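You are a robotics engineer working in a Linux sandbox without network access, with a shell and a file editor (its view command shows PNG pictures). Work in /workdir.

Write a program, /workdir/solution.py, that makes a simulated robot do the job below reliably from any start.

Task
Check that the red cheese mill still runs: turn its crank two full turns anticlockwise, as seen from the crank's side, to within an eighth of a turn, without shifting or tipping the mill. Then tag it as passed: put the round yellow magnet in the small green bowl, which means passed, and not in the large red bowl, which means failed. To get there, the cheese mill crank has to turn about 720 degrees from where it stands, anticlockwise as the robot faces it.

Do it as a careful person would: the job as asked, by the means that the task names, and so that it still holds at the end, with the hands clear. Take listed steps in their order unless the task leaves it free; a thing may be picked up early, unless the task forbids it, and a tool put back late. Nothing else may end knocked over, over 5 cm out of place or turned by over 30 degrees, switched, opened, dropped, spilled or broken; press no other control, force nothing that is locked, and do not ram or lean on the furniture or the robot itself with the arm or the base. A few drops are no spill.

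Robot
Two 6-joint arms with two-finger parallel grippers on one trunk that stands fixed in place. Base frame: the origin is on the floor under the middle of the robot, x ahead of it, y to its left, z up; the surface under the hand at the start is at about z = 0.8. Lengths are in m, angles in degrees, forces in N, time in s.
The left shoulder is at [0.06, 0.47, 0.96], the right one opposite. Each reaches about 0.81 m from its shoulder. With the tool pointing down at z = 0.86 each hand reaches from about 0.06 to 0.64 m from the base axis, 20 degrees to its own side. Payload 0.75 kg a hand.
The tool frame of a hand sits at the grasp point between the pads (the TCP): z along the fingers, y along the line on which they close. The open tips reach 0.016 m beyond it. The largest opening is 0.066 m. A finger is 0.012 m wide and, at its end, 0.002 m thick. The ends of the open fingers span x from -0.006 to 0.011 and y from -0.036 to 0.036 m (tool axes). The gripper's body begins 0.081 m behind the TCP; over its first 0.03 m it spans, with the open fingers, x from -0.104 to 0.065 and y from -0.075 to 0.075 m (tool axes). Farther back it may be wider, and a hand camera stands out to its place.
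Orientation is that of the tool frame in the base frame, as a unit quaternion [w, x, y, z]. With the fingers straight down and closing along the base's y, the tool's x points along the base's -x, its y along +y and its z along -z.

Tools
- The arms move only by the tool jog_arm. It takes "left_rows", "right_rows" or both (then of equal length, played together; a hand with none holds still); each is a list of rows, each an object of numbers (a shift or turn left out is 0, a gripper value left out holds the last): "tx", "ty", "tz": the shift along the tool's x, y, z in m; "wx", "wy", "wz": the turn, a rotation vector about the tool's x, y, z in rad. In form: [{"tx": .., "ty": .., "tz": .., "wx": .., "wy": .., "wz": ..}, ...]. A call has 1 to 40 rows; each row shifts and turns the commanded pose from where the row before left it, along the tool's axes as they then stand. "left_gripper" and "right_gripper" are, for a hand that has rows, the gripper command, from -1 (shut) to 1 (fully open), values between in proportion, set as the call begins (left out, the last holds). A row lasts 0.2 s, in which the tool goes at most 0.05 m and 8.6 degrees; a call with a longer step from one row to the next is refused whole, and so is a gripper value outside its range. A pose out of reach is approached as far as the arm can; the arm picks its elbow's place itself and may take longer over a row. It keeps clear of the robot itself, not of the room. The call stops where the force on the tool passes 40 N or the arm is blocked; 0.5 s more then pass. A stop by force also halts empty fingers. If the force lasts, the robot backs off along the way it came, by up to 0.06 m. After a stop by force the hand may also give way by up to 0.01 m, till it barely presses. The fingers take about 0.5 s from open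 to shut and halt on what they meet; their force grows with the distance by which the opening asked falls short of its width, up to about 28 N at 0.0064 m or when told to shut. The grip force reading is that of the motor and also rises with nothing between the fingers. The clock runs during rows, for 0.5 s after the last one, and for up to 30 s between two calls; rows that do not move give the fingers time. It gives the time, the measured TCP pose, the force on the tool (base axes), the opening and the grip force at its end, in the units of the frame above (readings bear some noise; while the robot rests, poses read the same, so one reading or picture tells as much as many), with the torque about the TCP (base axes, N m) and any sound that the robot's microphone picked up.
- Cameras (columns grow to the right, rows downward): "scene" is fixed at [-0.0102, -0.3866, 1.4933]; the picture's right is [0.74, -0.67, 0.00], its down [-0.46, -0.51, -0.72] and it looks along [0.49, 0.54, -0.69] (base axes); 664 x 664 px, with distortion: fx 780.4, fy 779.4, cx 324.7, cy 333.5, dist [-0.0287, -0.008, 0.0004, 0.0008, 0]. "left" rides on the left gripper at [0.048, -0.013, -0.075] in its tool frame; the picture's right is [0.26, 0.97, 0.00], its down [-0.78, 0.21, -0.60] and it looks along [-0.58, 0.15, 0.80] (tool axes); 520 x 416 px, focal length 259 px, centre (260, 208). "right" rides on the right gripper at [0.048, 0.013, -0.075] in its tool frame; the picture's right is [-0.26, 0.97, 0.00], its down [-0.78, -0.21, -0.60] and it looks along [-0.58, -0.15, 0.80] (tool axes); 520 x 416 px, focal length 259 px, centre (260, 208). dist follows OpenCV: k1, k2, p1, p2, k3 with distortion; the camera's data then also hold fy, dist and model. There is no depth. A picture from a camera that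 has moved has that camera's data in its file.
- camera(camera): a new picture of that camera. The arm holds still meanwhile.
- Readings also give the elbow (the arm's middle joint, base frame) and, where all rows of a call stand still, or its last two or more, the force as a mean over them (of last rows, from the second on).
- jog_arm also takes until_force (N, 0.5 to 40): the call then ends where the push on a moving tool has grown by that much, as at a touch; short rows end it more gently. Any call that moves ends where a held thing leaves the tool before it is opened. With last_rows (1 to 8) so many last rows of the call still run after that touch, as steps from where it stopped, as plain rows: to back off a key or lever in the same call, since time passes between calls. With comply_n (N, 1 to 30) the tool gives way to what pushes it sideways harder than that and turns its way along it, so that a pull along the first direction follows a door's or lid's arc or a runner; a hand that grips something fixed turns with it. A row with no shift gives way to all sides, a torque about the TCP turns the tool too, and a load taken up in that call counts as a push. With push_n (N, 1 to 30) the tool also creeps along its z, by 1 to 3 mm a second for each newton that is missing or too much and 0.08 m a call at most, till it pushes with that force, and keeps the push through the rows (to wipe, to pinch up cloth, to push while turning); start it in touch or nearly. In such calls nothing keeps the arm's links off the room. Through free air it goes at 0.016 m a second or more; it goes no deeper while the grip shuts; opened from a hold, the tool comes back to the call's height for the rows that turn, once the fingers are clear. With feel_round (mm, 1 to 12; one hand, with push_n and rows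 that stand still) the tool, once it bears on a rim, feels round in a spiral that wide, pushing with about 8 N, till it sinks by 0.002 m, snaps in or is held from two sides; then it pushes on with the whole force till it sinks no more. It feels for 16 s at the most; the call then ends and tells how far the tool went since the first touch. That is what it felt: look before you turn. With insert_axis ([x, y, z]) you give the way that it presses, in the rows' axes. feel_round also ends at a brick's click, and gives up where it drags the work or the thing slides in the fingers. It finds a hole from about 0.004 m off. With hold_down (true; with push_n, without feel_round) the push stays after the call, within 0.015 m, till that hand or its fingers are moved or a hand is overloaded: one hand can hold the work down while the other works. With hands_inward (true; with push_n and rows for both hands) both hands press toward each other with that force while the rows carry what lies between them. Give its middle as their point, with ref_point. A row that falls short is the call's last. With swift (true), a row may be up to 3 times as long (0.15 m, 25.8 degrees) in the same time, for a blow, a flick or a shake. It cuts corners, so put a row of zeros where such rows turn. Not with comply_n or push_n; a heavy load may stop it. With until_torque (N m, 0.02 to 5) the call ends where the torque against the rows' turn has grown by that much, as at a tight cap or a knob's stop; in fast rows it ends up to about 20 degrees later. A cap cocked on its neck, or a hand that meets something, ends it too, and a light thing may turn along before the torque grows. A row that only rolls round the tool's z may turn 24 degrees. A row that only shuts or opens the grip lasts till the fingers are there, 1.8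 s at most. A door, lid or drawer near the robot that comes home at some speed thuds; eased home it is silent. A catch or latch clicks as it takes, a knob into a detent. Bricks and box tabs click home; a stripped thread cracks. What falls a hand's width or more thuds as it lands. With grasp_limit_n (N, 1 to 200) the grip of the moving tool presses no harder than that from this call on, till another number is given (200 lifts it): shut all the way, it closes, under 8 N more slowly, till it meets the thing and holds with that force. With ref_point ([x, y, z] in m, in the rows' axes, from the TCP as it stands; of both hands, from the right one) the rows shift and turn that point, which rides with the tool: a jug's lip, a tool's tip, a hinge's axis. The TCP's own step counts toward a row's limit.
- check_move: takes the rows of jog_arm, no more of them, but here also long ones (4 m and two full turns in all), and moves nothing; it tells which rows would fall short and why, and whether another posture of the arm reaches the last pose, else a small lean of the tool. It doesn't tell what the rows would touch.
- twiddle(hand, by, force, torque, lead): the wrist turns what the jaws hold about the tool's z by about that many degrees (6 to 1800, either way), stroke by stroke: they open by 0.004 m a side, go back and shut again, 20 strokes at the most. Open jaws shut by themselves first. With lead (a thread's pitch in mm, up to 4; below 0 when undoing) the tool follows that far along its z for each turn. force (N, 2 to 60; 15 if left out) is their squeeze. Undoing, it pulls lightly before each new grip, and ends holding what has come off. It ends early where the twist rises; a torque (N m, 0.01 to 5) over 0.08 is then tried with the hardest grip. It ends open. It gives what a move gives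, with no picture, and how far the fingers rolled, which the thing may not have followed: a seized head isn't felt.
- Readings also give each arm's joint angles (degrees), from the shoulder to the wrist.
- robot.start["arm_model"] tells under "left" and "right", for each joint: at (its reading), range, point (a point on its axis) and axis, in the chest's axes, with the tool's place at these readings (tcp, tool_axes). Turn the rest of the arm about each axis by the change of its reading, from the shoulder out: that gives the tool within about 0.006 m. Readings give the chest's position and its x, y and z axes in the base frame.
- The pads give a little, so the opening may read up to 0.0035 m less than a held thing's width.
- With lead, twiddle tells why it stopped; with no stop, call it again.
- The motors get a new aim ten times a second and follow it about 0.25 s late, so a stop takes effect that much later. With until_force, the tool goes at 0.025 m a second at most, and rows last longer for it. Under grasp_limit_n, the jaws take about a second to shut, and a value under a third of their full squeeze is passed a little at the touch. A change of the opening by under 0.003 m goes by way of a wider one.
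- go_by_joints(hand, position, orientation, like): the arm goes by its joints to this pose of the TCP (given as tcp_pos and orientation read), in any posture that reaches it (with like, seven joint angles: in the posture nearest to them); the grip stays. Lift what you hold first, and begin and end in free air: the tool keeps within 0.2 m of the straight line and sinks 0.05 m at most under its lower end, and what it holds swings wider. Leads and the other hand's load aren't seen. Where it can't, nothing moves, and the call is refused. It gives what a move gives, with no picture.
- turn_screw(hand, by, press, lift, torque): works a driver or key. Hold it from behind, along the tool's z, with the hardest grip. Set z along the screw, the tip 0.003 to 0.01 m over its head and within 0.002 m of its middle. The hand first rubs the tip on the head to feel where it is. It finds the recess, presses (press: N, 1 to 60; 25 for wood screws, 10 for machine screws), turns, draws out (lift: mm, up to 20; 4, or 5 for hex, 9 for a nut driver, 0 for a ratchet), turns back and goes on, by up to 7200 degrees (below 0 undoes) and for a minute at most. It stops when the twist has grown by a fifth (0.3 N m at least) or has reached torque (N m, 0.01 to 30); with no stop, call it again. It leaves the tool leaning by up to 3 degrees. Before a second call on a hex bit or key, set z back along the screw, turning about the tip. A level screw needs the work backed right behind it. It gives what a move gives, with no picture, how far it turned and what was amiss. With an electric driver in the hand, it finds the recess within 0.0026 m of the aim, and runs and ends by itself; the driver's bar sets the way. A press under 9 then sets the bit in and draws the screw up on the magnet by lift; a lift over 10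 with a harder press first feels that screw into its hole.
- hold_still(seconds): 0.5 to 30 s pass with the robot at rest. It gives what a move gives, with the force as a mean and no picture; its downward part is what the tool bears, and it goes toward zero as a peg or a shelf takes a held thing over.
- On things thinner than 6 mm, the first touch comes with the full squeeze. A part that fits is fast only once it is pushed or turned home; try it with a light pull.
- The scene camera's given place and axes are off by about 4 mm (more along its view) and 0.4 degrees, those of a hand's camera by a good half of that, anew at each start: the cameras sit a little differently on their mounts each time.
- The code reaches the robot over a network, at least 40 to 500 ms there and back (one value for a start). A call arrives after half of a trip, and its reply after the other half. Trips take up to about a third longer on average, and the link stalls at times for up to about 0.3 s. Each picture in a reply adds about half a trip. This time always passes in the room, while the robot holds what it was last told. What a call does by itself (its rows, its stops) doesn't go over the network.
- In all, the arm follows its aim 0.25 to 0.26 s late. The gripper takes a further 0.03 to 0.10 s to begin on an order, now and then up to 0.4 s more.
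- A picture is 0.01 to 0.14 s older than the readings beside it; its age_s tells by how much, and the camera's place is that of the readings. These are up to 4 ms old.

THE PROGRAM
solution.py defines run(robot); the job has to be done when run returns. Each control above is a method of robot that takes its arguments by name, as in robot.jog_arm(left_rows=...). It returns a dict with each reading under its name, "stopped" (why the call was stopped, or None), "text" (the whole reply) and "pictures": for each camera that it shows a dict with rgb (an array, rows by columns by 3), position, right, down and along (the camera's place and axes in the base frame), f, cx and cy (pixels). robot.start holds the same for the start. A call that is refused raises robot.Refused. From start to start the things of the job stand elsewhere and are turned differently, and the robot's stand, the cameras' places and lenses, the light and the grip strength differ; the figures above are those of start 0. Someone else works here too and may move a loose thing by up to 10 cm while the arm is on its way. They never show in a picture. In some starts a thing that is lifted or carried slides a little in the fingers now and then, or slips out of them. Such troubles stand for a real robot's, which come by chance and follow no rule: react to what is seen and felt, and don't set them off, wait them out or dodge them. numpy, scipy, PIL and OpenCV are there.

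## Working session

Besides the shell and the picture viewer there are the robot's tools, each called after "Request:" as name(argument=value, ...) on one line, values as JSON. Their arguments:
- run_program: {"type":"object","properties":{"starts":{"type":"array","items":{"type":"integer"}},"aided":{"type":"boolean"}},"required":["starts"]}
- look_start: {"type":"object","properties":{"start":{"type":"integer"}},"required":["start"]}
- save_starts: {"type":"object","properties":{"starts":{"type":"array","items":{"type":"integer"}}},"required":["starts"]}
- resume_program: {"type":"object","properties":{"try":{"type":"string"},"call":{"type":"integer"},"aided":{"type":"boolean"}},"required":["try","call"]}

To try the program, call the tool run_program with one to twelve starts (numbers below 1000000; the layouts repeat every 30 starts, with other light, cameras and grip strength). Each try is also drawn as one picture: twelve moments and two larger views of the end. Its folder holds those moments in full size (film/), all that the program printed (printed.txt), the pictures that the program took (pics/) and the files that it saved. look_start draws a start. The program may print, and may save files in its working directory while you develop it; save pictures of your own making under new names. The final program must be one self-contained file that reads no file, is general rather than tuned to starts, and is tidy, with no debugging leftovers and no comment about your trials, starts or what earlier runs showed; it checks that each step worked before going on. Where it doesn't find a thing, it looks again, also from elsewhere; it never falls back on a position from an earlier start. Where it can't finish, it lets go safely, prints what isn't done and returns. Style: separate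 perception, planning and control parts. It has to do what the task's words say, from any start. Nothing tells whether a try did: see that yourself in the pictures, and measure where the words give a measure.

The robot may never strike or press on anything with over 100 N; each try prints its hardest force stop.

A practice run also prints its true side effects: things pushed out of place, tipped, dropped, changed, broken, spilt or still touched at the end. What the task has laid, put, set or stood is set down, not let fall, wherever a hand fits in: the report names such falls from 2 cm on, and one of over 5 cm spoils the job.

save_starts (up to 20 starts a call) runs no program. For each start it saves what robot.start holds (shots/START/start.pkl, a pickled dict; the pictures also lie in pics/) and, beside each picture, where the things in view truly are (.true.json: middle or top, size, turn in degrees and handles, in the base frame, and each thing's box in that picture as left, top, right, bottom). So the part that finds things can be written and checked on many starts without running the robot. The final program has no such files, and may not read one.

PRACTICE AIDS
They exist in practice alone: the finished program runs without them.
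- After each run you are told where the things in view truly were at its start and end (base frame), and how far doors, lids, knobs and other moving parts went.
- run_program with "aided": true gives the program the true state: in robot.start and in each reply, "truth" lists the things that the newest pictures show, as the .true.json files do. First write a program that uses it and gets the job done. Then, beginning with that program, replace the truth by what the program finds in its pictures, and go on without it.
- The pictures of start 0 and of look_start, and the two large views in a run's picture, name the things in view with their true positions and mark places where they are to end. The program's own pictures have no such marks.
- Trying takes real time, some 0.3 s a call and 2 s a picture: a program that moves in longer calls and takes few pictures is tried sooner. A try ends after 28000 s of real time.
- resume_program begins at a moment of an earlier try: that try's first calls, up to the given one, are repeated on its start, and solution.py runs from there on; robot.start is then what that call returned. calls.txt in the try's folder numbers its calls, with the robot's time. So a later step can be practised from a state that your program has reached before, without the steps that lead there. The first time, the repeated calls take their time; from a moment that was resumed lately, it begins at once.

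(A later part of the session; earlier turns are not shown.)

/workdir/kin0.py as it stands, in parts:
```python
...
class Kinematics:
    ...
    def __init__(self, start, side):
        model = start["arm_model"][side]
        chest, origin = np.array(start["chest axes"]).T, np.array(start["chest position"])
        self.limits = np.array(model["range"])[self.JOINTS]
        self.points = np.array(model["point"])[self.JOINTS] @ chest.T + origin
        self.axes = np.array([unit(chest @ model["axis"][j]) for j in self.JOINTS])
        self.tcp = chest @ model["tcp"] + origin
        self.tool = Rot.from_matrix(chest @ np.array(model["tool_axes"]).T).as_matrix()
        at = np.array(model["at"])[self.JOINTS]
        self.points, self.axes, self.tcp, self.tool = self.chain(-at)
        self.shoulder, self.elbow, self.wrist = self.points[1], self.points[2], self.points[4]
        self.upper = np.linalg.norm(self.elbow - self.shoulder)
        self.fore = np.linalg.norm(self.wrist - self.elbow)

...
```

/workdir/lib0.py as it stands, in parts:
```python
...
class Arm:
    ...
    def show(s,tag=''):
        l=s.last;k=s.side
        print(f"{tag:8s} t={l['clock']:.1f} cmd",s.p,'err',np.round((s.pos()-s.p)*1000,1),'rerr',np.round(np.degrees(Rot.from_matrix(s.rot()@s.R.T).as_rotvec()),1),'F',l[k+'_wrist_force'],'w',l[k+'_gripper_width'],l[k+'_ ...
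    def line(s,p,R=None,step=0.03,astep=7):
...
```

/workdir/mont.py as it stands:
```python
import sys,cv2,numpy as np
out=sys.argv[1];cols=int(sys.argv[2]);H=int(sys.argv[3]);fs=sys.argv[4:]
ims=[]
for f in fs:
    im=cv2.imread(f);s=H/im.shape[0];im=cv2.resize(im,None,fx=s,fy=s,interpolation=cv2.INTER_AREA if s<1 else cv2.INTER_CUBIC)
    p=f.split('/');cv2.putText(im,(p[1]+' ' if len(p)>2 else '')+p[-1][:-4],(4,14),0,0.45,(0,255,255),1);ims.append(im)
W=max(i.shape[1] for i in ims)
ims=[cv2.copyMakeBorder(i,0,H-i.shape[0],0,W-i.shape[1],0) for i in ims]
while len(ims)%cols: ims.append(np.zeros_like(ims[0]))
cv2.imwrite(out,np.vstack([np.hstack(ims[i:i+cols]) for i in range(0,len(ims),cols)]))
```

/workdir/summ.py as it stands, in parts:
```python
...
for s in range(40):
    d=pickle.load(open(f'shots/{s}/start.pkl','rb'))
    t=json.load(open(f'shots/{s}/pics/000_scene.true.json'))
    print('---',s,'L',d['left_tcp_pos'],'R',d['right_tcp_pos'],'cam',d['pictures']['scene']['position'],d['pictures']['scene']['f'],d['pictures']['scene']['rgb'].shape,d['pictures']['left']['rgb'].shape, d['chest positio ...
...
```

Request:
run_program(starts=[3,14,16,18,24,34], aided=true)

```text
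start 3: the program ran to its end; ended at 74 s after 47 calls; force stops 0; side effects: none; picture: runs/006_start3/film.png
truly, at the start (base frame, m): cheese mill crank middle [0.432, 0.15, 0.9], turned to -0.0 degrees (shut 0.0, open 360.0); fridge magnet middle [0.436, -0.083, 0.804], turned -51.0 degrees; ramekin middle [0.607, -0.106, 0.821], turned -18.0 degrees; rotary cheese mill middle [0.51, 0.144, 0.923], turned -180.0 degrees; mixing bowl middle [0.56, -0.28, 0.836], turned 90.0 degrees
truly, at the end (base frame, m): cheese mill crank middle [0.432, 0.15, 0.9], turned to -0.0 degrees (shut 0.0, open 360.0); fridge magnet middle [0.353, -0.088, 0.804], turned -49.0 degrees; ramekin middle [0.607, -0.106, 0.821], turned -18.0 degrees; mixing bowl middle [0.56, -0.28, 0.836], turned 90.0 degrees; rotary cheese mill middle [0.51, 0.144, 0.923], turned -180.0 degrees
truly, parts that move: cheese mill crank turns from 0 (shut) to 360 (open) degrees: -0 at the start, -0 to -0 on the way, -0 at the end
rr [-0.1  3.7 -4.5] rerr [1.2 0.3 0. ] F [-2.5, 11.6, 5.8] w 0.066 0.0  []
         t=22.4 cmd [0.37   0.1076 0.9056] err [ 0.   3.4 -4.5] rerr [0.9 0.3 0. ] F [-3.8, 12.1, 5.0] w 0.066 0.1  []
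         t=25.3 cmd [0.37  0.09  0.948] err [ -1.1   5.  -21.7] rerr [3.1 0.9 0.1] F [0.7, 2.6, -8.5] w 0.066 0.1  []
         t=26.5 cmd [0.37  0.09  0.948] err [ -1.    4.1 -20.8] rerr [2.8 0.8 0. ] F [-0.6, 2.0, -7.3] w 0.066 0.1  []
         t=31.1 cmd [0.37  0.09  0.948] err [ -1.    3.1 -19. ] rerr [1.8 1.  0.3] F [1.4, -4.7, -7.5] w 0.066 0.1  []
         t=34.6 cmd [0.37  0.09  0.948] err [ -0.7   2.2 -17.8] rerr [1.9 1.  0. ] F [-0.9, -0.3, -6.3] w 0.066 0.1  []
         t=37.5 cmd [0.37   0.1076 0.9904] err [ -1.5  -1.4 -17.8] rerr [ 2.3  0.8 -0. ] F [2.2, -11.2, -7.6] w 0.066 0.1  []
         t=38.5 cmd [0.37   0.1076 0.9904] err [ -1.5  -1.  -17.7] rerr [2.3 0.9 0.3] F [2.2, -11.0, -7.2] w 0.066 0.0  []
         t=41.4 cmd [0.37  0.15  1.008] err [ -1.5  -1.7 -15.4] rerr [1.8 1.  0. ] F [3.2, -13.6, -5.1] w 0.066 0.0  []
         t=42.5 cmd [0.37  0.15  1.008] err [ -1.5  -1.4 -15.5] rerr [ 1.7  1.  -0.1] F [3.8, -13.1, -6.4] w 0.066 0.0  []
         t=47.1 cmd [0.37  0.21  0.948] err [-0.3 -2.  -1.3] rerr [ 0.3  0.4 -0.2] F [1.1, -2.7, 6.5] w 0.066 0.1  []
         t=48.2 cmd [0.37  0.21  0.948] err [-0.3 -1.4 -1.9] rerr [ 0.3  0.4 -0.2] F [1.4, -3.8, 5.6] w 0.066 0.0  []
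         t=52.3 cmd [0.37  0.21  0.948] err [-0.6  0.8 -3.1] rerr [-0.3  0.4  0.4] F [0.0, -1.7, 2.1] w 0.066 0.0  []
         t=55.9 cmd [0.37  0.21  0.948] err [-0.5  0.9 -3.4] rerr [-0.5  0.3  0.3] F [1.8, -0.7, 5.9] w 0.066 0.0  []
         t=60.1 cmd [0.26 0.25 1.05] err [-0.6 -1.5 -7. ] rerr [1.6 0.4 0. ] F [1.1, -10.5, -3.6] w 0.066 0.1  []
         t=61.6 cmd [ 0.22 -0.35  1.02] err [-0.7 -1.5  4.6] rerr [ 0.6 -0.3 -0.1] F [2.2, 0.3, 5.2] w 0.0659 0.1  []
         t=64.5 cmd [ 0.3979 -0.1222  0.9544] err [-0.4 -4.3  2.6] rerr [-0.1  0.1 -0.4] F [-8.4, -10.4, -0.5] w 0.0659 0.1  []
         t=66.6 cmd [ 0.4169 -0.1026  0.8792] err [-1.1 -4.6  3.8] rerr [-0.1  0.2 -0.3] F [-9.6, -11.1, 2.2] w 0.0659 0.0  []
         t=69.0 cmd [ 0.4169 -0.1026  1.02  ] err [  2.9  -0.7 -18.6] rerr [-1.5  1.5 -0.2] F [1.4, 2.3, -8.6] w 0.0659 0.0  []
         t=70.9 cmd [ 0.5306 -0.1568  0.9521] err [-0.3 -1.2  6. ] rerr [ 0.4 -0.2  0.2] F [1.0, 1.6, 5.9] w 0.0659 0.0  []
         t=73.0 cmd [ 0.5688 -0.1314  0.8865] err [-1.8 -2.4  2.3] rerr [-0.   0.6 -0.1] F [-14.3, -9.3, 2.4] w 0.0659 0.1  []

start 14: the program ran to its end; ended at 64 s after 47 calls; force stops 0; side effects: none; picture: runs/006_start14/film.png
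truly, at the start (base frame, m): cheese mill crank middle [0.532, 0.15, 0.9], turned to -0.0 degrees (shut 0.0, open 360.0); fridge magnet middle [0.487, -0.14, 0.804], turned 39.0 degrees; ramekin middle [0.681, -0.155, 0.821], turned 108.0 degrees; rotary cheese mill middle [0.61, 0.144, 0.923], turned 180.0 degrees; mixing bowl middle [0.59, -0.327, 0.836], turned 90.0 degrees
truly, at the end (base frame, m): cheese mill crank middle [0.532, 0.15, 0.9], turned to -0.0 degrees (shut 0.0, open 360.0); fridge magnet middle [0.487, -0.14, 0.804], turned 39.0 degrees; ramekin middle [0.681, -0.155, 0.821], turned 108.0 degrees; mixing bowl middle [0.59, -0.327, 0.836], turned 90.0 degrees; rotary cheese mill middle [0.61, 0.144, 0.923], turned 180.0 degrees
truly, parts that move: cheese mill crank turns from 0 (shut) to 360 (open) degrees: -0 at the start, -0 to -0 on the way, -0 at the end
6.7] rerr [1.3 0.7 0. ] F [-6.6, 13.9, 6.2] w 0.0658 0.0  []
         t=19.3 cmd [0.47   0.1076 0.9056] err [-0.7  3.3 -6.6] rerr [1.2 0.7 0.1] F [-6.2, 12.0, 4.5] w 0.0658 0.0  []
         t=21.7 cmd [0.47  0.09  0.948] err [ -1.1   4.6 -27.5] rerr [3.  1.7 0.2] F [-0.5, 3.5, -8.4] w 0.0658 0.1  []
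         t=22.6 cmd [0.47  0.09  0.948] err [ -0.9   4.  -26.7] rerr [2.7 1.6 0.1] F [0.7, 2.6, -8.6] w 0.0658 0.1  []
         t=26.5 cmd [0.47  0.09  0.948] err [ -1.    3.7 -25.7] rerr [2.  1.8 0.3] F [0.4, 0.8, -7.9] w 0.0658 0.1  []
         t=29.8 cmd [0.47  0.09  0.948] err [ -1.2   2.2 -23.9] rerr [1.6 1.6 0.1] F [4.2, -5.2, -6.3] w 0.0658 0.1  []
         t=32.2 cmd [0.47   0.1076 0.9904] err [ -0.4  -2.4 -22.3] rerr [ 2.2  1.2 -0.1] F [8.2, -13.2, -7.6] w 0.0658 0.1  []
         t=33.1 cmd [0.47   0.1076 0.9904] err [ -0.7  -2.  -21.5] rerr [ 2.1  1.2 -0.1] F [7.5, -15.5, -6.8] w 0.0658 0.0  []
         t=35.5 cmd [0.47  0.15  1.008] err [ -0.1  -1.8 -19.7] rerr [1.7 1.4 0.1] F [7.6, -14.0, -6.3] w 0.0658 0.1  []
         t=36.5 cmd [0.47  0.15  1.008] err [ -0.3  -1.6 -19.8] rerr [1.6 1.4 0. ] F [7.8, -14.8, -5.8] w 0.0658 0.0  []
         t=40.4 cmd [0.47  0.21  0.948] err [-0.6 -2.4 -3.8] rerr [ 0.   0.6 -0.3] F [2.0, -4.6, 5.1] w 0.0658 0.1  []
         t=41.3 cmd [0.47  0.21  0.948] err [-0.2 -1.8 -3.9] rerr [-0.1  0.6 -0.3] F [1.7, -3.7, 4.8] w 0.0658 0.0  []
         t=44.9 cmd [0.47  0.21  0.948] err [-0.3 -0.2 -4.5] rerr [-0.1  0.6  0.1] F [1.7, -2.2, 2.1] w 0.0658 0.0  []
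         t=48.2 cmd [0.47  0.21  0.948] err [-0.5 -0.1 -5.4] rerr [-0.4  0.7 -0. ] F [1.5, -0.4, 5.5] w 0.0658 0.1  []
         t=51.9 cmd [0.26 0.25 1.05] err [ 1.2 -1.6 -6.3] rerr [1.6 0.2 0.1] F [3.2, -12.4, -2.9] w 0.0658 0.0  []
         t=53.2 cmd [ 0.22 -0.35  1.02] err [0.4 0.  3.2] rerr [ 0.3 -0.5  0. ] F [5.3, 3.7, 6.1] w 0.0658 0.1  []
         t=55.9 cmd [ 0.4437 -0.1735  0.9544] err [-4.3 -2.6  1.2] rerr [-0.4  0.3 -0.2] F [-11.8, -8.5, -1.6] w 0.0658 0.1  []
         t=57.5 cmd [ 0.4654 -0.1567  0.8792] err [-3.  -2.5  2.1] rerr [-0.1  0.4 -0. ] F [-12.3, -9.0, 0.4] w 0.0658 0.1  []
         t=59.5 cmd [ 0.4654 -0.1567  1.02  ] err [ -0.7  -0.2 -18. ] rerr [-1.2  1.6 -0. ] F [-0.5, 0.5, -8.6] w 0.0658 0.0  []
         t=61.4 cmd [ 0.5992 -0.1965  0.9521] err [-4.1 -0.1  0.8] rerr [-0.1  0.7  0.3] F [-18.4, -8.1, -1.9] w 0.0658 0.1  []
         t=63.0 cmd [ 0.6401 -0.1758  0.8865] err [-3.3 -0.   1.5] rerr [-0.1  0.8  0.2] F [-19.6, -9.3, 0.5] w 0.0658 0.0  []

start 16: the program ran to its end; ended at 61 s after 47 calls; force stops 0; side effects: none; picture: runs/006_start16/film.png
truly, at the start (base frame, m): cheese mill crank middle [0.482, 0.15, 0.9], turned to -0.0 degrees (shut 0.0, open 360.0); fridge magnet middle [0.5, -0.234, 0.804], turned 115.0 degrees; ramekin middle [0.489, -0.112, 0.821], turned -109.0 degrees; rotary cheese mill middle [0.56, 0.144, 0.923], turned 180.0 degrees
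truly, at the end (base frame, m): cheese mill crank middle [0.482, 0.15, 0.9], turned to -0.0 degrees (shut 0.0, open 360.0); fridge magnet middle [0.5, -0.234, 0.804], turned 115.0 degrees; ramekin middle [0.414, -0.15, 0.821], turned -108.0 degrees; rotary cheese mill middle [0.56, 0.144, 0.923], turned 180.0 degrees; mixing bowl middle [0.54, -0.454, 0.836], turned 90.0 degrees
truly, parts that move: cheese mill crank turns from 0 (shut) to 360 (open) degrees: -0 at the start, -0 to -0 on the way, -0 at the end
 -5.9] rerr [1.2 0.4 0.2] F [-3.9, 11.5, 6.1] w 0.0659 0.0  []
         t=18.8 cmd [0.42   0.1076 0.9056] err [ 0.6  5.1 -5.8] rerr [1.1 0.4 0.1] F [-4.6, 11.5, 4.8] w 0.0659 0.0  []
         t=21.1 cmd [0.42  0.09  0.948] err [ -1.    6.1 -24.1] rerr [3.1 1.1 0.3] F [-0.2, 2.3, -7.9] w 0.0659 0.0  []
         t=21.9 cmd [0.42  0.09  0.948] err [ -1.    6.  -23.8] rerr [2.9 1.2 0.4] F [-0.4, 1.1, -8.9] w 0.0659 0.0  []
         t=25.6 cmd [0.42  0.09  0.948] err [ -0.9   3.4 -21.4] rerr [1.7 1.1 0.1] F [0.9, -4.0, -7.8] w 0.0659 0.2  []
         t=28.9 cmd [0.42  0.09  0.948] err [ -1.2   3.3 -20.9] rerr [1.8 1.4 0.4] F [0.5, 3.1, -5.3] w 0.0659 0.1  []
         t=31.2 cmd [0.42   0.1076 0.9904] err [ -0.6  -1.3 -18.9] rerr [ 2.   1.  -0.2] F [5.2, -14.3, -6.6] w 0.0659 0.1  []
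         t=32.1 cmd [0.42   0.1076 0.9904] err [ -0.6  -1.1 -18.7] rerr [ 2.   1.  -0.2] F [4.8, -14.7, -6.3] w 0.0659 0.0  []
         t=34.6 cmd [0.42  0.15  1.008] err [ -0.1  -1.5 -16.1] rerr [1.8 1.  0. ] F [4.6, -12.4, -5.7] w 0.0659 0.1  []
         t=35.4 cmd [0.42  0.15  1.008] err [ -0.1  -1.2 -16.3] rerr [ 1.9  1.  -0.1] F [4.1, -10.6, -6.5] w 0.0659 0.0  []
         t=39.2 cmd [0.42  0.21  0.948] err [-0.9 -2.3 -1.7] rerr [0.1 0.6 0.1] F [2.0, -2.8, 5.6] w 0.0659 0.0  []
         t=40.1 cmd [0.42  0.21  0.948] err [-0.8 -1.9 -1.9] rerr [0.1 0.6 0.1] F [0.3, -2.2, 6.2] w 0.0659 0.0  []
         t=43.6 cmd [0.42  0.21  0.948] err [-0.7  0.5 -3.9] rerr [-0.1  0.4  0.2] F [-1.0, 0.0, 4.1] w 0.0659 0.0  []
         t=46.9 cmd [0.42  0.21  0.948] err [-0.8  1.  -4.1] rerr [-0.2  0.4  0.2] F [1.6, 0.4, 3.7] w 0.0659 0.1  []
         t=50.4 cmd [0.26 0.25 1.05] err [ 1.5 -1.7 -6.8] rerr [ 1.4  0.4 -0.2] F [3.7, -12.6, -2.0] w 0.0659 0.0  []
         t=51.7 cmd [ 0.22 -0.35  1.02] err [0.5 0.2 2.8] rerr [ 0.6  0.  -0.2] F [4.9, 6.0, 6.2] w 0.0658 0.1  []
         t=54.1 cmd [ 0.4518 -0.2599  0.9544] err [-4.4 -0.7  2.3] rerr [ 0.4  0.6 -0.2] F [-13.7, -6.0, -1.1] w 0.0658 0.0  []
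         t=55.6 cmd [ 0.4759 -0.2469  0.8792] err [-2.5  0.3  2.9] rerr [ 0.6  0.5 -0.3] F [-10.2, -3.7, 2.3] w 0.0658 0.0  []
         t=57.6 cmd [ 0.4759 -0.2469  1.02  ] err [ -0.4   0.9 -17. ] rerr [-0.3  2.2 -0.3] F [0.1, 0.2, -9.1] w 0.0658 0.1  []
         t=59.0 cmd [ 0.4185 -0.1708  0.9521] err [ 2.4 -0.5 -6.4] rerr [-0.4  1.4 -0.2] F [11.7, 9.7, -0.1] w 0.0658 0.0  []
         t=60.5 cmd [ 0.4538 -0.1414  0.8865] err [-4.1 -4.5  0.4] rerr [ 0.1  0.6 -0. ] F [-11.0, -10.2, 2.7] w 0.0658 0.0  []

start 18: the program ran to its end; ended at 65 s after 47 calls; force stops 0; side effects: none; picture: runs/006_start18/film.png
truly, at the start (base frame, m): cheese mill crank middle [0.482, 0.1, 0.9], turned to -0.0 degrees (shut 0.0, open 360.0); fridge magnet middle [0.363, -0.169, 0.804], turned -59.0 degrees; ramekin middle [0.493, -0.231, 0.821], turned 54.0 degrees; rotary cheese mill middle [0.56, 0.094, 0.923], turned -180.0 degrees; mixing bowl middle [0.54, -0.439, 0.836], turned 90.0 degrees
truly, at the end (base frame, m): cheese mill crank middle [0.482, 0.1, 0.9], turned to -0.0 degrees (shut 0.0, open 360.0); fridge magnet middle [0.363, -0.169, 0.804], turned -59.0 degrees; ramekin middle [0.417, -0.248, 0.821], turned 52.0 degrees; mixing bowl middle [0.54, -0.439, 0.836], turned 90.0 degrees; rotary cheese mill middle [0.56, 0.094, 0.923], turned -180.0 degrees
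truly, parts that move: cheese mill crank turns from 0 (shut) to 360 (open) degrees: -0 at the start, -0 to -0 on the way, -0 at the end
2  4.  -7.7] rerr [1.4 0.5 0. ] F [-4.0, 15.2, 5.8] w 0.066 0.1  []
         t=20.3 cmd [0.42   0.0576 0.9056] err [-0.1  3.8 -7.5] rerr [1.2 0.6 0.2] F [-4.9, 10.2, 4.7] w 0.066 0.1  []
         t=22.8 cmd [0.42  0.04  0.948] err [ -0.    5.3 -28.3] rerr [ 3.6  1.2 -0.1] F [-1.8, 3.4, -8.3] w 0.066 0.0  []
         t=23.7 cmd [0.42  0.04  0.948] err [ -0.    5.1 -27.9] rerr [ 3.3  1.2 -0.1] F [-0.3, 2.4, -7.9] w 0.066 0.1  []
         t=27.8 cmd [0.42  0.04  0.948] err [ -1.    3.2 -25.4] rerr [1.9 1.4 0.2] F [-1.3, 5.0, -6.1] w 0.066 0.1  []
         t=31.1 cmd [0.42  0.04  0.948] err [ -0.8   2.5 -23.9] rerr [2.  1.2 0.1] F [0.8, 1.6, -4.8] w 0.066 0.0  []
         t=33.6 cmd [0.42   0.0576 0.9904] err [ -0.7  -2.  -22.7] rerr [ 2.5  1.  -0.1] F [6.9, -17.6, -6.6] w 0.066 0.0  []
         t=34.5 cmd [0.42   0.0576 0.9904] err [ -0.7  -1.8 -22.6] rerr [ 2.4  1.1 -0. ] F [6.1, -17.1, -5.7] w 0.066 0.1  []
         t=37.0 cmd [0.42  0.1   1.008] err [ -0.   -2.3 -19.3] rerr [2.3 1.2 0.3] F [6.1, -16.7, -6.0] w 0.066 0.1  []
         t=38.0 cmd [0.42  0.1   1.008] err [ -0.1  -2.1 -19.3] rerr [2.1 1.2 0.3] F [5.5, -15.2, -5.6] w 0.066 0.0  []
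         t=42.1 cmd [0.42  0.16  0.948] err [ -0.3  -0.7 -11.2] rerr [ 0.8  0.9 -0.2] F [4.4, -10.0, -2.3] w 0.066 0.0  []
         t=43.0 cmd [0.42  0.16  0.948] err [ -0.4  -0.4 -11.4] rerr [ 0.8  0.9 -0.2] F [4.2, -9.1, -2.0] w 0.066 0.0  []
         t=46.7 cmd [0.42  0.16  0.948] err [ -0.8   1.2 -10.9] rerr [0.6 0.9 0.2] F [1.0, 2.1, -1.5] w 0.066 0.1  []
         t=50.1 cmd [0.42  0.16  0.948] err [ -0.7   1.2 -10.5] rerr [0.8 0.7 0.1] F [1.7, -3.3, -2.9] w 0.066 0.1  []
         t=53.8 cmd [0.26 0.25 1.05] err [ 1.2 -1.2 -5.5] rerr [ 1.2  0.3 -0.2] F [2.9, -13.5, -2.2] w 0.066 0.0  []
         t=55.1 cmd [ 0.22 -0.35  1.02] err [0.2 0.  6.5] rerr [ 0.3 -0.1  0.1] F [5.5, 2.7, 6.8] w 0.0661 0.1  []
         t=57.3 cmd [ 0.3242 -0.2076  0.9544] err [-0.3 -2.9  1.5] rerr [ 0.  -0.1 -0.6] F [-8.9, -10.5, -2.3] w 0.0661 0.0  []
         t=59.0 cmd [ 0.3436 -0.1883  0.8792] err [1.9 0.1 6.7] rerr [ 0.5 -0.6 -0.3] F [2.2, 3.6, 6.3] w 0.0661 0.1  []
         t=61.1 cmd [ 0.3436 -0.1883  1.02  ] err [ -0.7  -1.4 -10.3] rerr [-1.1  1.  -0.2] F [-1.5, 1.1, -9.3] w 0.0661 0.1  []
         t=62.9 cmd [ 0.4127 -0.2753  0.9521] err [-0.1  2.8  2.1] rerr [0.  0.3 0.1] F [8.5, 5.8, 2.9] w 0.0661 0.0  []
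         t=64.6 cmd [ 0.4528 -0.2532  0.8865] err [-4.5 -1.6  2.7] rerr [ 0.2  0.3 -0. ] F [-12.7, -6.4, 1.8] w 0.0661 0.1  []

start 24: the program ran to its end; ended at 70 s after 47 calls; force stops 0; side effects: none; picture: runs/006_start24/film.png
truly, at the start (base frame, m): cheese mill crank middle [0.432, 0.1, 0.9], turned to -0.0 degrees (shut 0.0, open 360.0); fridge magnet middle [0.307, 0.018, 0.804], turned -33.0 degrees; ramekin middle [0.42, -0.083, 0.821], turned -44.0 degrees; rotary cheese mill middle [0.51, 0.094, 0.923], turned 180.0 degrees; mixing bowl middle [0.49, -0.257, 0.836], turned 90.0 degrees
truly, at the end (base frame, m): cheese mill crank middle [0.432, 0.1, 0.9], turned to -0.0 degrees (shut 0.0, open 360.0); fridge magnet middle [0.307, 0.018, 0.804], turned -33.0 degrees; ramekin middle [0.42, -0.083, 0.821], turned -44.0 degrees; mixing bowl middle [0.49, -0.257, 0.836], turned 90.0 degrees; rotary cheese mill middle [0.51, 0.094, 0.923], turned 180.0 degrees
truly, parts that move: cheese mill crank turns from 0 (shut) to 360 (open) degrees: -0 at the start, -0 to -0 on the way, -0 at the end
4.4 -6.5] rerr [ 1.2  0.6 -0.2] F [-2.3, 15.9, 6.5] w 0.066 0.0  []
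         t=21.0 cmd [0.37   0.0576 0.9056] err [-0.3  4.1 -6.4] rerr [ 1.1  0.6 -0.1] F [-2.8, 14.1, 4.9] w 0.066 0.1  []
         t=23.7 cmd [0.37  0.04  0.948] err [ -0.4   4.9 -26.6] rerr [ 3.5  1.  -0.1] F [0.4, 4.3, -8.3] w 0.066 0.2  []
         t=24.7 cmd [0.37  0.04  0.948] err [ -0.4   3.9 -25.6] rerr [ 3.3  0.9 -0.2] F [-0.2, 2.9, -8.3] w 0.066 0.0  []
         t=29.1 cmd [0.37  0.04  0.948] err [ -0.4   3.  -23. ] rerr [1.8 1.  0.3] F [2.1, -7.6, -8.3] w 0.066 0.0  []
         t=32.5 cmd [0.37  0.04  0.948] err [ -0.4   2.7 -22.1] rerr [ 2.1  1.  -0. ] F [2.3, -6.0, -7.4] w 0.066 0.0  []
         t=35.1 cmd [0.37   0.0576 0.9904] err [ -0.8  -1.5 -21.7] rerr [ 2.5  0.7 -0.1] F [3.3, -18.2, -6.0] w 0.066 0.1  []
         t=36.1 cmd [0.37   0.0576 0.9904] err [ -0.8  -1.2 -21.7] rerr [2.3 0.6 0.1] F [3.2, -16.9, -6.5] w 0.066 0.1  []
         t=38.8 cmd [0.37  0.1   1.008] err [ -0.2  -2.5 -17.5] rerr [2.1 0.9 0.2] F [2.2, -16.1, -5.7] w 0.066 0.0  []
         t=39.8 cmd [0.37  0.1   1.008] err [ -0.2  -2.3 -17.3] rerr [1.8 1.  0.2] F [3.6, -15.2, -5.8] w 0.066 0.0  []
         t=44.2 cmd [0.37  0.16  0.948] err [-0.6 -1.5 -7.5] rerr [ 0.9  0.4 -0.2] F [2.1, -9.1, -2.3] w 0.066 0.0  []
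         t=45.2 cmd [0.37  0.16  0.948] err [-1.3 -0.7 -8.4] rerr [ 0.9  0.6 -0.2] F [2.3, -9.1, -0.5] w 0.066 0.1  []
         t=49.1 cmd [0.37  0.16  0.948] err [-0.9  0.9 -9.1] rerr [0.6 0.7 0. ] F [0.7, -2.6, -2.7] w 0.066 0.0  []
         t=52.5 cmd [0.37  0.16  0.948] err [-0.9  1.  -9. ] rerr [0.6 0.7 0. ] F [0.5, 1.4, -0.8] w 0.066 0.0  []
         t=56.4 cmd [0.26 0.25 1.05] err [ 0.6 -2.  -6.1] rerr [ 1.3  0.3 -0.1] F [2.7, -13.2, -3.4] w 0.066 0.0  []
         t=57.8 cmd [ 0.22 -0.35  1.02] err [1.2 0.2 4.1] rerr [ 0.6 -0.2  0.1] F [4.3, 2.1, 6.4] w 0.0659 0.0  []
         t=61.1 cmd [ 0.2823 -0.0308  0.9544] err [-2.  -5.9  4.1] rerr [-0.3  0.1 -0.1] F [-6.8, -13.8, -1.5] w 0.0659 0.0  []
         t=63.0 cmd [ 0.2946 -0.0064  0.8792] err [-1.2 -3.6  3. ] rerr [-0.3  0.1  0. ] F [-7.3, -13.8, 1.5] w 0.0659 0.1  []
         t=65.2 cmd [ 0.2946 -0.0064  1.02  ] err [  0.7  -0.5 -18.5] rerr [-1.9  0.9  0.1] F [1.6, 0.7, -7.6] w 0.0659 0.0  []
         t=67.2 cmd [ 0.3575 -0.1502  0.9521] err [-0.8  2.  -6. ] rerr [-1.   0.9  0.3] F [10.2, 13.4, -2.3] w 0.0659 0.0  []
         t=69.2 cmd [ 0.3887 -0.1166  0.8865] err [-3.6 -2.7  5.6] rerr [-0.1  0.1  0.3] F [-8.9, -9.1, 2.9] w 0.0659 0.0  []

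start 34: the program ran to its end; ended at 62 s after 47 calls; force stops 0; side effects: none; picture: runs/006_start34/film.png
truly, at the start (base frame, m): cheese mill crank middle [0.482, 0.15, 0.9], turned to -0.0 degrees (shut 0.0, open 360.0); fridge magnet middle [0.515, -0.231, 0.804], turned -8.0 degrees; ramekin middle [0.579, -0.139, 0.821], turned 2.0 degrees; rotary cheese mill middle [0.56, 0.144, 0.923], turned 180.0 degrees; mixing bowl middle [0.54, -0.435, 0.836], turned 90.0 degrees
truly, at the end (base frame, m): cheese mill crank middle [0.482, 0.15, 0.9], turned to -0.0 degrees (shut 0.0, open 360.0); fridge magnet middle [0.515, -0.231, 0.804], turned -8.0 degrees; ramekin middle [0.579, -0.139, 0.821], turned 2.0 degrees; mixing bowl middle [0.54, -0.435, 0.836], turned 90.0 degrees; rotary cheese mill middle [0.56, 0.144, 0.923], turned 180.0 degrees
truly, parts that move: cheese mill crank turns from 0 (shut) to 360 (open) degrees: -0 at the start, -0 to -0 on the way, -0 at the end
 ] rerr [ 1.2  0.4 -0.1] F [-4.6, 13.5, 5.6] w 0.0661 0.1  []
         t=18.9 cmd [0.42   0.1076 0.9056] err [-0.3  5.2 -6.4] rerr [1.  0.6 0.3] F [-4.8, 11.7, 4.1] w 0.0661 0.1  []
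         t=21.2 cmd [0.42  0.09  0.948] err [ -0.5   6.  -24. ] rerr [3.  1.2 0.3] F [-1.5, 3.5, -7.2] w 0.0661 0.2  []
         t=22.1 cmd [0.42  0.09  0.948] err [ -0.5   5.5 -23.5] rerr [2.8 1.  0.3] F [-0.8, 3.7, -7.5] w 0.0661 0.0  []
         t=26.0 cmd [0.42  0.09  0.948] err [ -0.3   4.2 -21.8] rerr [2.  1.4 0.5] F [2.0, -3.6, -6.2] w 0.0661 0.1  []
         t=29.3 cmd [0.42  0.09  0.948] err [ -0.4   4.  -21.3] rerr [2.1 1.4 0.5] F [0.0, 0.7, -6.9] w 0.0661 0.1  []
         t=31.6 cmd [0.42   0.1076 0.9904] err [ -0.6  -2.  -18. ] rerr [ 2.3  1.  -0.1] F [5.5, -14.5, -5.8] w 0.0661 0.1  []
         t=32.5 cmd [0.42   0.1076 0.9904] err [ -1.2  -0.7 -18.9] rerr [ 2.   1.  -0.1] F [5.3, -14.0, -6.9] w 0.0661 0.0  []
         t=34.9 cmd [0.42  0.15  1.008] err [ -0.5  -2.4 -15.6] rerr [1.6 1.  0.1] F [4.4, -14.6, -6.1] w 0.0661 0.1  []
         t=35.8 cmd [0.42  0.15  1.008] err [ -0.5  -2.1 -15.8] rerr [1.5 1.  0. ] F [5.4, -14.4, -5.1] w 0.0661 0.1  []
         t=39.6 cmd [0.42  0.21  0.948] err [-1.1 -2.5 -2. ] rerr [-0.2  0.5 -0.3] F [2.3, -4.0, 6.5] w 0.0661 0.1  []
         t=40.5 cmd [0.42  0.21  0.948] err [-0.8 -2.1 -2.1] rerr [-0.4  0.6 -0.3] F [1.0, -3.3, 6.3] w 0.0661 0.1  []
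         t=44.2 cmd [0.42  0.21  0.948] err [-1.   0.5 -3.7] rerr [0.1 0.4 0.2] F [-0.6, 3.3, 3.1] w 0.0661 0.1  []
         t=47.5 cmd [0.42  0.21  0.948] err [-0.8  0.4 -4.3] rerr [ 0.   0.6 -0. ] F [-0.8, 1.9, 2.8] w 0.0661 0.1  []
         t=51.1 cmd [0.26 0.25 1.05] err [ 0.2 -2.2 -5.7] rerr [ 1.4  0.4 -0. ] F [2.6, -13.7, -2.9] w 0.0661 0.1  []
         t=52.4 cmd [ 0.22 -0.35  1.02] err [ 0.2 -0.1  3.9] rerr [ 0.3 -0.1 -0.3] F [3.2, 3.2, 5.7] w 0.0656 0.0  []
         t=55.1 cmd [ 0.4666 -0.2564  0.9544] err [-5.1  0.   2. ] rerr [ 0.2  0.4 -0.4] F [-11.7, -5.2, -2.1] w 0.0656 0.0  []
         t=56.6 cmd [ 0.4908 -0.2437  0.8792] err [-3.  -0.5  3.4] rerr [ 0.1  0.1 -0.3] F [-12.0, -5.7, 1.4] w 0.0656 0.1  []
         t=58.6 cmd [ 0.4908 -0.2437  1.02  ] err [ -1.3   0.9 -16.5] rerr [-0.6  1.7  0.1] F [0.1, 2.0, -8.2] w 0.0656 0.0  []
         t=60.1 cmd [ 0.5016 -0.1883  0.9521] err [ 0.9 -0.2  7.4] rerr [ 0.4 -0.2 -0.4] F [2.6, 1.5, 6.6] w 0.0656 0.2  []
         t=61.6 cmd [ 0.5403 -0.1637  0.8865] err [-2.9 -2.9  2.2] rerr [ 0.2  0.5 -0.3] F [-12.7, -8.3, 2.2] w 0.0656 0.0  []
```

```bash
cd /workdir; ls runs/006_start3 ; python3 mont.py v.png 6 260 $(ls runs/006_start14/pics/*.png | tail -n +4)
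```

```text
calls.txt
film
film.png
log.pkl
pics
printed.txt
solution.py
```

View /workdir/v.png

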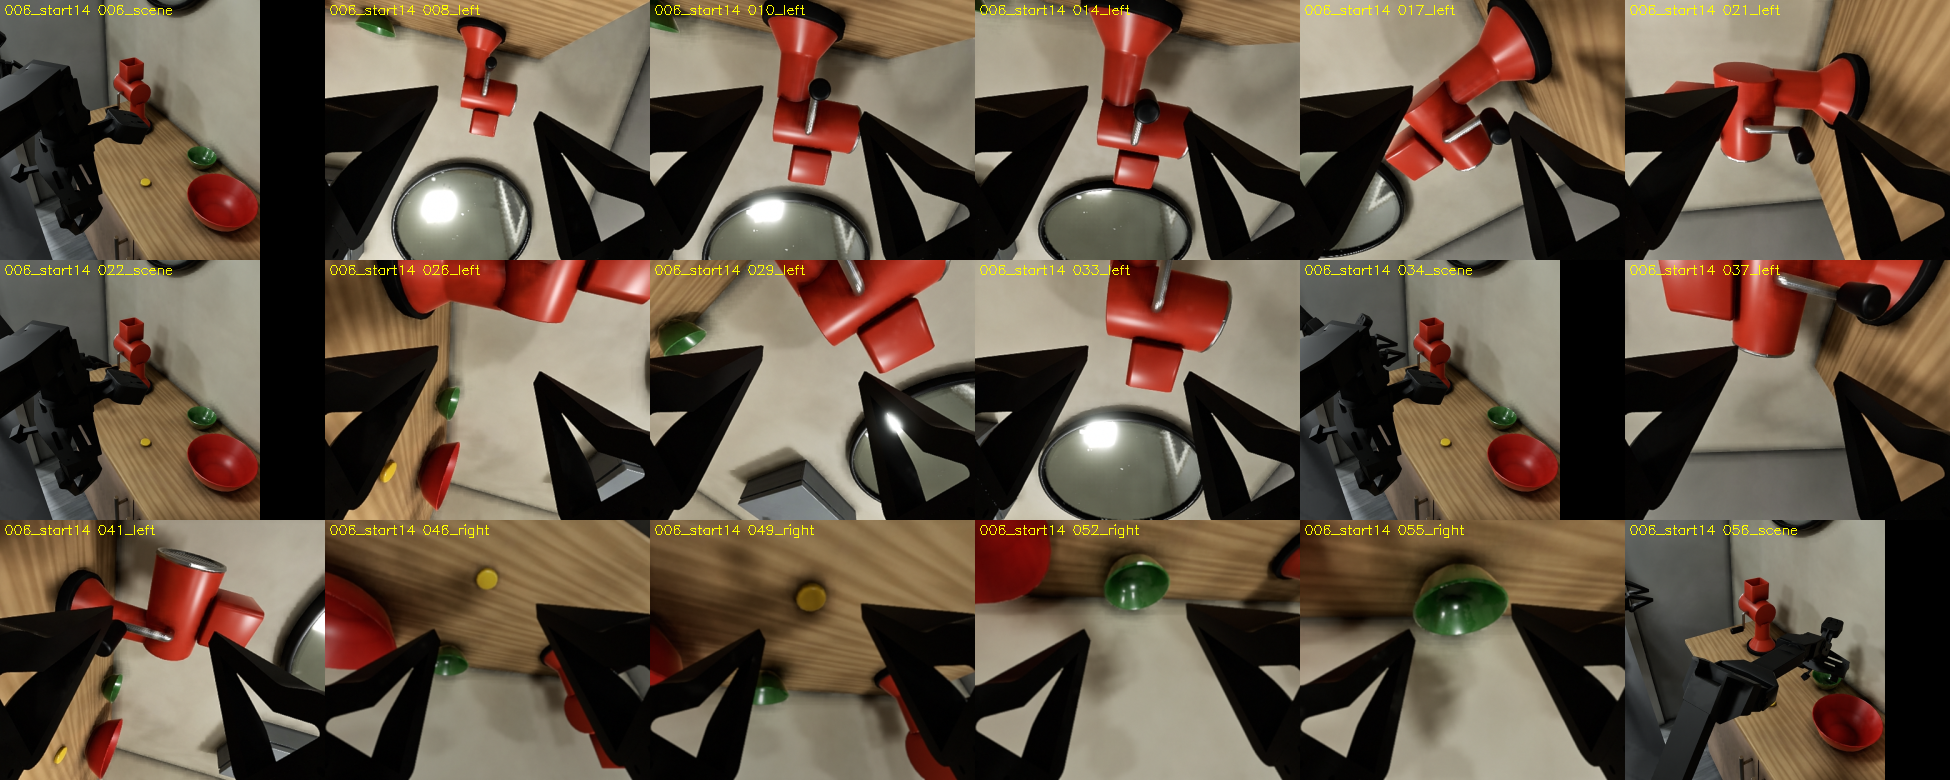

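```bash
cd /workdir; cat > per0.py <<'E'
import cv2
def soft(x, low, high):
    return np.clip((x - low) / (high - low), 0, 1).astype(np.float32)

class View:
    """One picture with its camera model and its colour maps."""

    def __init__(self, picture):
        self.origin = np.array(picture["position"], float)
        self.axes = np.array([picture["right"], picture["down"], picture["along"]], float)
        self.focal = np.array([picture["f"], picture.get("fy", picture["f"])])
        self.centre = np.array([picture["cx"], picture["cy"]])
        self.dist = np.array(picture.get("dist", np.zeros(5)), float)
        self.rgb=picture['rgb']
        rgb = cv2.GaussianBlur(picture["rgb"].astype(np.float32), (0, 0), 0.8)
        self.height, self.width = rgb.shape[:2]
        r, g, b = cv2.split(rgb)
        value = rgb.max(axis=2)
        light = np.percentile(value, 80)
        dark = 1 - soft(value, 0.2 * light, 0.36 * light)
        red = soft((r - g) / (r + g + 12), 0.30, 0.46)
        self.maps = {"red": red, "black": dark * (1 - red)}
        self.clear = (1 - dark) * (1 - red)
        self.lit = 1-self.maps['black']

    def project(self, points):
        local = (np.asarray(points) - self.origin) @ self.axes.T
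        depth = local[..., 2]
        xy = local[..., :2] / np.maximum(depth, 1e-3)[..., None]
        if self.dist.any():
            k1, k2, p1, p2, k3 = self.dist
            x, y = xy[..., 0], xy[..., 1]
            r2 = np.minimum(x * x + y * y, 1.0)
            gain = 1 + r2 * (k1 + r2 * (k2 + r2 * k3))
            xy = np.stack([x * gain + 2 * p1 * x * y + p2 * (r2 + 2 * x * x),
                           y * gain + p1 * (r2 + 2 * y * y) + 2 * p2 * x * y], axis=-1)
        return xy * self.focal + self.centre, depth

    def shows(self, uv, margin=0):
        return ((uv >= margin) & (uv <= np.array([self.width, self.height]) - 1 - margin)).all(axis=-1)

def sample(image, uv):
    flat = uv.reshape(len(uv), -1, 2).astype(np.float32)
    return cv2.remap(image, flat, None, cv2.INTER_LINEAR).reshape(uv.shape[:-1])

def ring(axis, centre, radius, count=40):
    angle = np.linspace(0, 2 * np.pi, count, endpoint=False)
    flat = radius * np.stack([np.zeros(count), np.cos(angle), np.sin(angle)], axis=1)
    return np.roll(flat, axis, axis=1) + centre

def hull_of(view, points):
    uv, depth = view.project(points)
    keep = np.flatnonzero(depth > 0.01)
    if len(keep) < 4:
        return None
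    order = keep[cv2.convexHull(uv[keep].astype(np.float32), returnPoints=False).ravel()]
    side = np.roll(uv[order], -1, axis=0) - uv[order]
    length = np.linalg.norm(side, axis=1) + 1e-9
    normal = np.stack([side[:, 1], -side[:, 0]], axis=1) / length[:, None]
    return order, uv[order], normal, length

def outline(view, shapes, spacing=4):
    "per shape: i,j,t,uv,normal"
    hulls = [hull_of(view, s) for s in shapes]
    out = []
    for k,(shape, hull) in enumerate(zip(shapes, hulls)):
        if hull is None:
            continue
        order, corners, normal, length = hull
        run = np.concatenate([[0], np.cumsum(np.minimum(length, 600))])
        at = np.arange(0, run[-1], spacing)
        side = np.searchsorted(run, at, side="right") - 1
        t = ((at - run[side]) / np.diff(run)[side])[:, None]
        i, j = order[side], np.roll(order, -1)[side]
        uv = view.project(shape[i] * (1 - t) + shape[j] * t)[0]
        free = view.shows(uv, 4)
        for other in hulls:
            if other is not None and other is not hull:
                free &= (uv @ other[2].T - (other[1] * other[2]).sum(axis=1)).max(axis=1) > 2
        out.append((k,i[free], j[free], t[free], uv[free], normal[side][free]))
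    return out

def edge_offsets(view, colour, uv, normal, reach):
    band = 3
    steps = np.arange(-reach - band, reach + band + 0.1, 0.5)
    line = uv[:, None] + steps[None, :, None] * normal[:, None]
    inner = sample(view.maps[colour], line)
    outer = sample(view.clear if colour == "red" else view.lit, line)
    n = 2 * band
    inner, outer = (np.cumsum(np.pad(m, ((0, 0), (1, 0))), axis=1) for m in (inner, outer))
    before = (inner[:, n:] - inner[:, :-n])[:, :-n-1] / n
    after = (outer[:, n:] - outer[:, :-n])[:, n+1:] / n
    offsets = steps[n:-n]
    score = before * after
    best = np.argmax(score - 0.25 * np.abs(offsets) / reach, axis=1)
    return offsets[best], score[np.arange(len(best)), best] > 0.4
E
cat > calib.py <<'E'
exec(open('lib0.py').read());exec(open('kin0.py').read());exec(open('per0.py').read())
import glob
from scipy.optimize import least_squares
P0=dict(by=-0.0295,br=0.058,bh=0.012,c0r=0.051,c0z=0.013,c1r=0.028,c1z=0.055,k0r=0.027,k1r=0.024,dr=0.039,dz=0.153,dy0=-0.05,dy1=0.068,hy=0.012,h0x=0.026,h0y=0.03,h1x=0.028,h1y=0.032,hz=0.246,nr=0.0115,nx0=-0.107,nx1=-0.07)
def rect(cy,hx,hy,z,r=0.005):
    a=np.radians([0,30,60,90]);q=np.stack([hx-r+r*np.cos(a),hy-r+r*np.sin(a)],1)
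    q=np.concatenate([q*s for s in ([1,1],[-1,1],[1,-1],[-1,-1])])
    return np.c_[q[:,0],q[:,1]+cy,np.full(16,z)]
def shapes(p):
    V=np.vstack;by=p['by']
    return [V([ring(2,[0,by,p['c0z']],p['c0r']),ring(2,[0,by,p['c1z']],p['c1r'])]),
     V([ring(2,[0,by,p['c1z']-0.005],p['k0r']),ring(2,[0,by,0.135],p['k1r'])]),
     V([ring(1,[0,p['dy0'],p['dz']],p['dr']),ring(1,[0,p['dy1'],p['dz']],p['dr'])]),
     V([rect(p['hy'],p['h0x'],p['h0y'],0.18),rect(p['hy'],p['h1x'],p['h1y'],p['hz'])]),
     V([ring(2,[0,by,0.001],p['br']),ring(2,[0,by,p['bh']],p['br'])]),
     V([ring(0,[p['nx0'],0,0.088],p['nr']-0.003),ring(0,[p['nx0']+0.003,0,0.088],p['nr']),ring(0,[p['nx1']-0.002,0,0.088],p['nr']),ring(0,[p['nx1'],0,0.088],p['nr']-0.002)])]
COL=['red']*4+['black']*2
data=[]
for f in sorted(glob.glob('runs/006_*/log.pkl')):
    for e in pickle.load(open(f,'rb')):
        if e['cam']=='left' or e['tag']=='park':
            c=[t for t in e['truth'] if 'pivot' in t]
            if c: data.append((View(e['pic']),np.array(c[0]['pivot'])+[0.05,0,-0.148],e['cam'],f+e['tag']))
for s in range(40):
    d=pickle.load(open(f'shots/{s}/start.pkl','rb'));t=json.load(open(f'shots/{s}/pics/000_scene.true.json'))['things'][0]
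    data.append((View(d['pictures']['scene']),np.array(t['pivot'])+[0.05,0,-0.148],'scene',str(s)))
def xf(x,pts,o,v,cam):
    c=v.origin if cam=='scene' else v.origin-0.1*v.axes[2]
    return (pts+o-c)@Rot.from_rotvec(x[3:]).as_matrix().T+c+x[:3]
SIG={'scene':np.r_[[0.003]*3,[0.005]*3],'left':np.r_[[0.012]*3,[0.05]*3]}
X=[np.zeros(6) for _ in data];p=dict(P0);keys=list(p)
for it,reach in enumerate([40,30,20,14,10,8,6,5,4,3,3,3]):
    S=shapes(p);dS=[shapes({**p,k:p[k]+1e-4}) for k in keys]
    H=np.eye(len(keys))/0.005**2;g=np.array([P0[k]-p[k] for k in keys])/0.005**2;keep=[];allr=[]
    for n,(v,o,cam,name) in enumerate(data):
        x=X[n];rc=min(reach,10) if cam=='scene' else reach
        J=[];r=[]
        for k,i,j,t,uv,nr in outline(v,[xf(x,s,o,v,cam) for s in S]):
            if len(i)==0 or (k>=4 and it<3):continue
            d,ok=edge_offsets(v,COL[k],uv,nr,rc)
            f=lambda S,x:((v.project(xf(x,S[k][i]*(1-t)+S[k][j]*t,o,v,cam))[0]-uv)*nr).sum(1)
            J.append(np.stack([f(S,x+1e-4*e) for e in np.eye(6)]+[f(s,x) for s in dS],1)[ok]/1e-4);r.append(d[ok])
        if not J: keep.append(None);continue
        J=np.vstack(J);r=np.concatenate(r);w=0.2/(1+(r/(rc*0.4))**2)**2;allr.append(r)
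        A=J.T@(J*w[:,None]);b=J.T@(w*r);Ax=A[:6,:6]+np.diag(SIG[cam]**-2.);bx=b[:6]-x/SIG[cam]**2
        Ai=np.linalg.inv(Ax);H+=A[6:,6:]-A[6:,:6]@Ai@A[:6,6:];g+=b[6:]-A[6:,:6]@Ai@bx;keep.append((Ai,bx,A[:6,6:]))
    dp=np.linalg.solve(H,g) if it>=3 else np.zeros(len(keys))
    for n,k in enumerate(keep):
        if k: X[n]=X[n]+k[0]@(k[1]-k[2]@dp)
    for k,d in zip(keys,dp):p[k]+=d
    r=np.concatenate(allr);print(it,len(r),np.sqrt(np.mean(r**2)).round(2),np.mean(abs(r)<=1).round(2))
print({k:round(float(v),4) for k,v in p.items()})
S=shapes(p);ims=[]
for n in [1,2,5,6,11,13,17,25,29,38,42,47]:
    v,o,cam,name=data[n];im=v.rgb[...,::-1].copy()
    for k,i,j,t,uv,nr in outline(v,[xf(X[n],s,o,v,cam) for s in S]):
        if len(i)==0:continue
        d,ok=edge_offsets(v,COL[k],uv,nr,3)
        for u,kk in zip(uv,ok): cv2.circle(im,tuple(np.round(u).astype(int)),1,(0,255,0) if kk else (255,0,0),-1)
    ims.append(cv2.resize(im,(520,416)));print(name,np.round(X[n][:3]*1000),np.degrees(X[n][3:]).round(1))
cv2.imwrite('v.png',np.vstack([np.hstack(ims[i:i+4]) for i in (0,4,8)]))
E
time python3 calib.py
```

```text
0 9669 15.05 0.12
1 9941 7.29 0.42
2 10008 4.1 0.6
3 14942 3.94 0.51
4 14975 2.37 0.7
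5 15010 1.75 0.79
6 14925 1.35 0.84
7 14904 1.19 0.86
8 14817 1.04 0.88
9 14698 0.86 0.89
10 14713 0.85 0.89
11 14761 0.85 0.9
{'by': -0.0302, 'br': 0.0577, 'bh': 0.0155, 'c0r': 0.0502, 'c0z': 0.0125, 'c1r': 0.0251, 'c1z': 0.0532, 'k0r': 0.0271, 'k1r': 0.0238, 'dr': 0.0405, 'dz': 0.1486, 'dy0': -0.0495, 'dy1': 0.0737, 'hy': 0.0146, 'h0x': 0.0298, 'h0y': 0.0319, 'h1x': 0.0319, 'h1y': 0.0315, 'hz': 0.2451, 'nr': 0.0102, 'nx0': -0.109, 'nx1': -0.0638}
runs/006_start14/log.pklfar [ 7.  3. -1.] [-1.9  1.   2.4]
runs/006_start14/log.pklmid [6. 2. 4.] [-2.4  1.   2.5]
runs/006_start14/log.pklc90_90 [ 9. 13.  3.] [-2.8  1.2  2. ]
runs/006_start14/log.pklc90_-90 [ 1.  3. -5.] [-2.4  1.1  1.8]
runs/006_start16/log.pklpark [-2. -1.  1.] [ 0.1  0.1 -0.1]
runs/006_start16/log.pklmid [-3.  7.  1.] [0.1 0.9 4.6]
runs/006_start16/log.pklc90_-90 [-14.   9.  -4.] [-0.2  0.4  5.5]
runs/006_start18/log.pklc0_0 [-1. -2. -4.] [ 0.4  0.4 -0.4]
runs/006_start18/log.pklc135_-45 [ 1.  2. -4.] [ 0.5 -0.7 -0.9]
runs/006_start24/log.pklc90_90 [5. 7. 1.] [-0.7  1.7  1. ]
runs/006_start24/log.pklc270_90 [-1. 27.  7.] [-1.5  2.8 -3.1]
runs/006_start3/log.pklc0_0 [-8. -8. -5.] [ 2.  -2.5 -2.2]
real	0m31.261s
user	0m29.455s
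sys	0m1.581s
```

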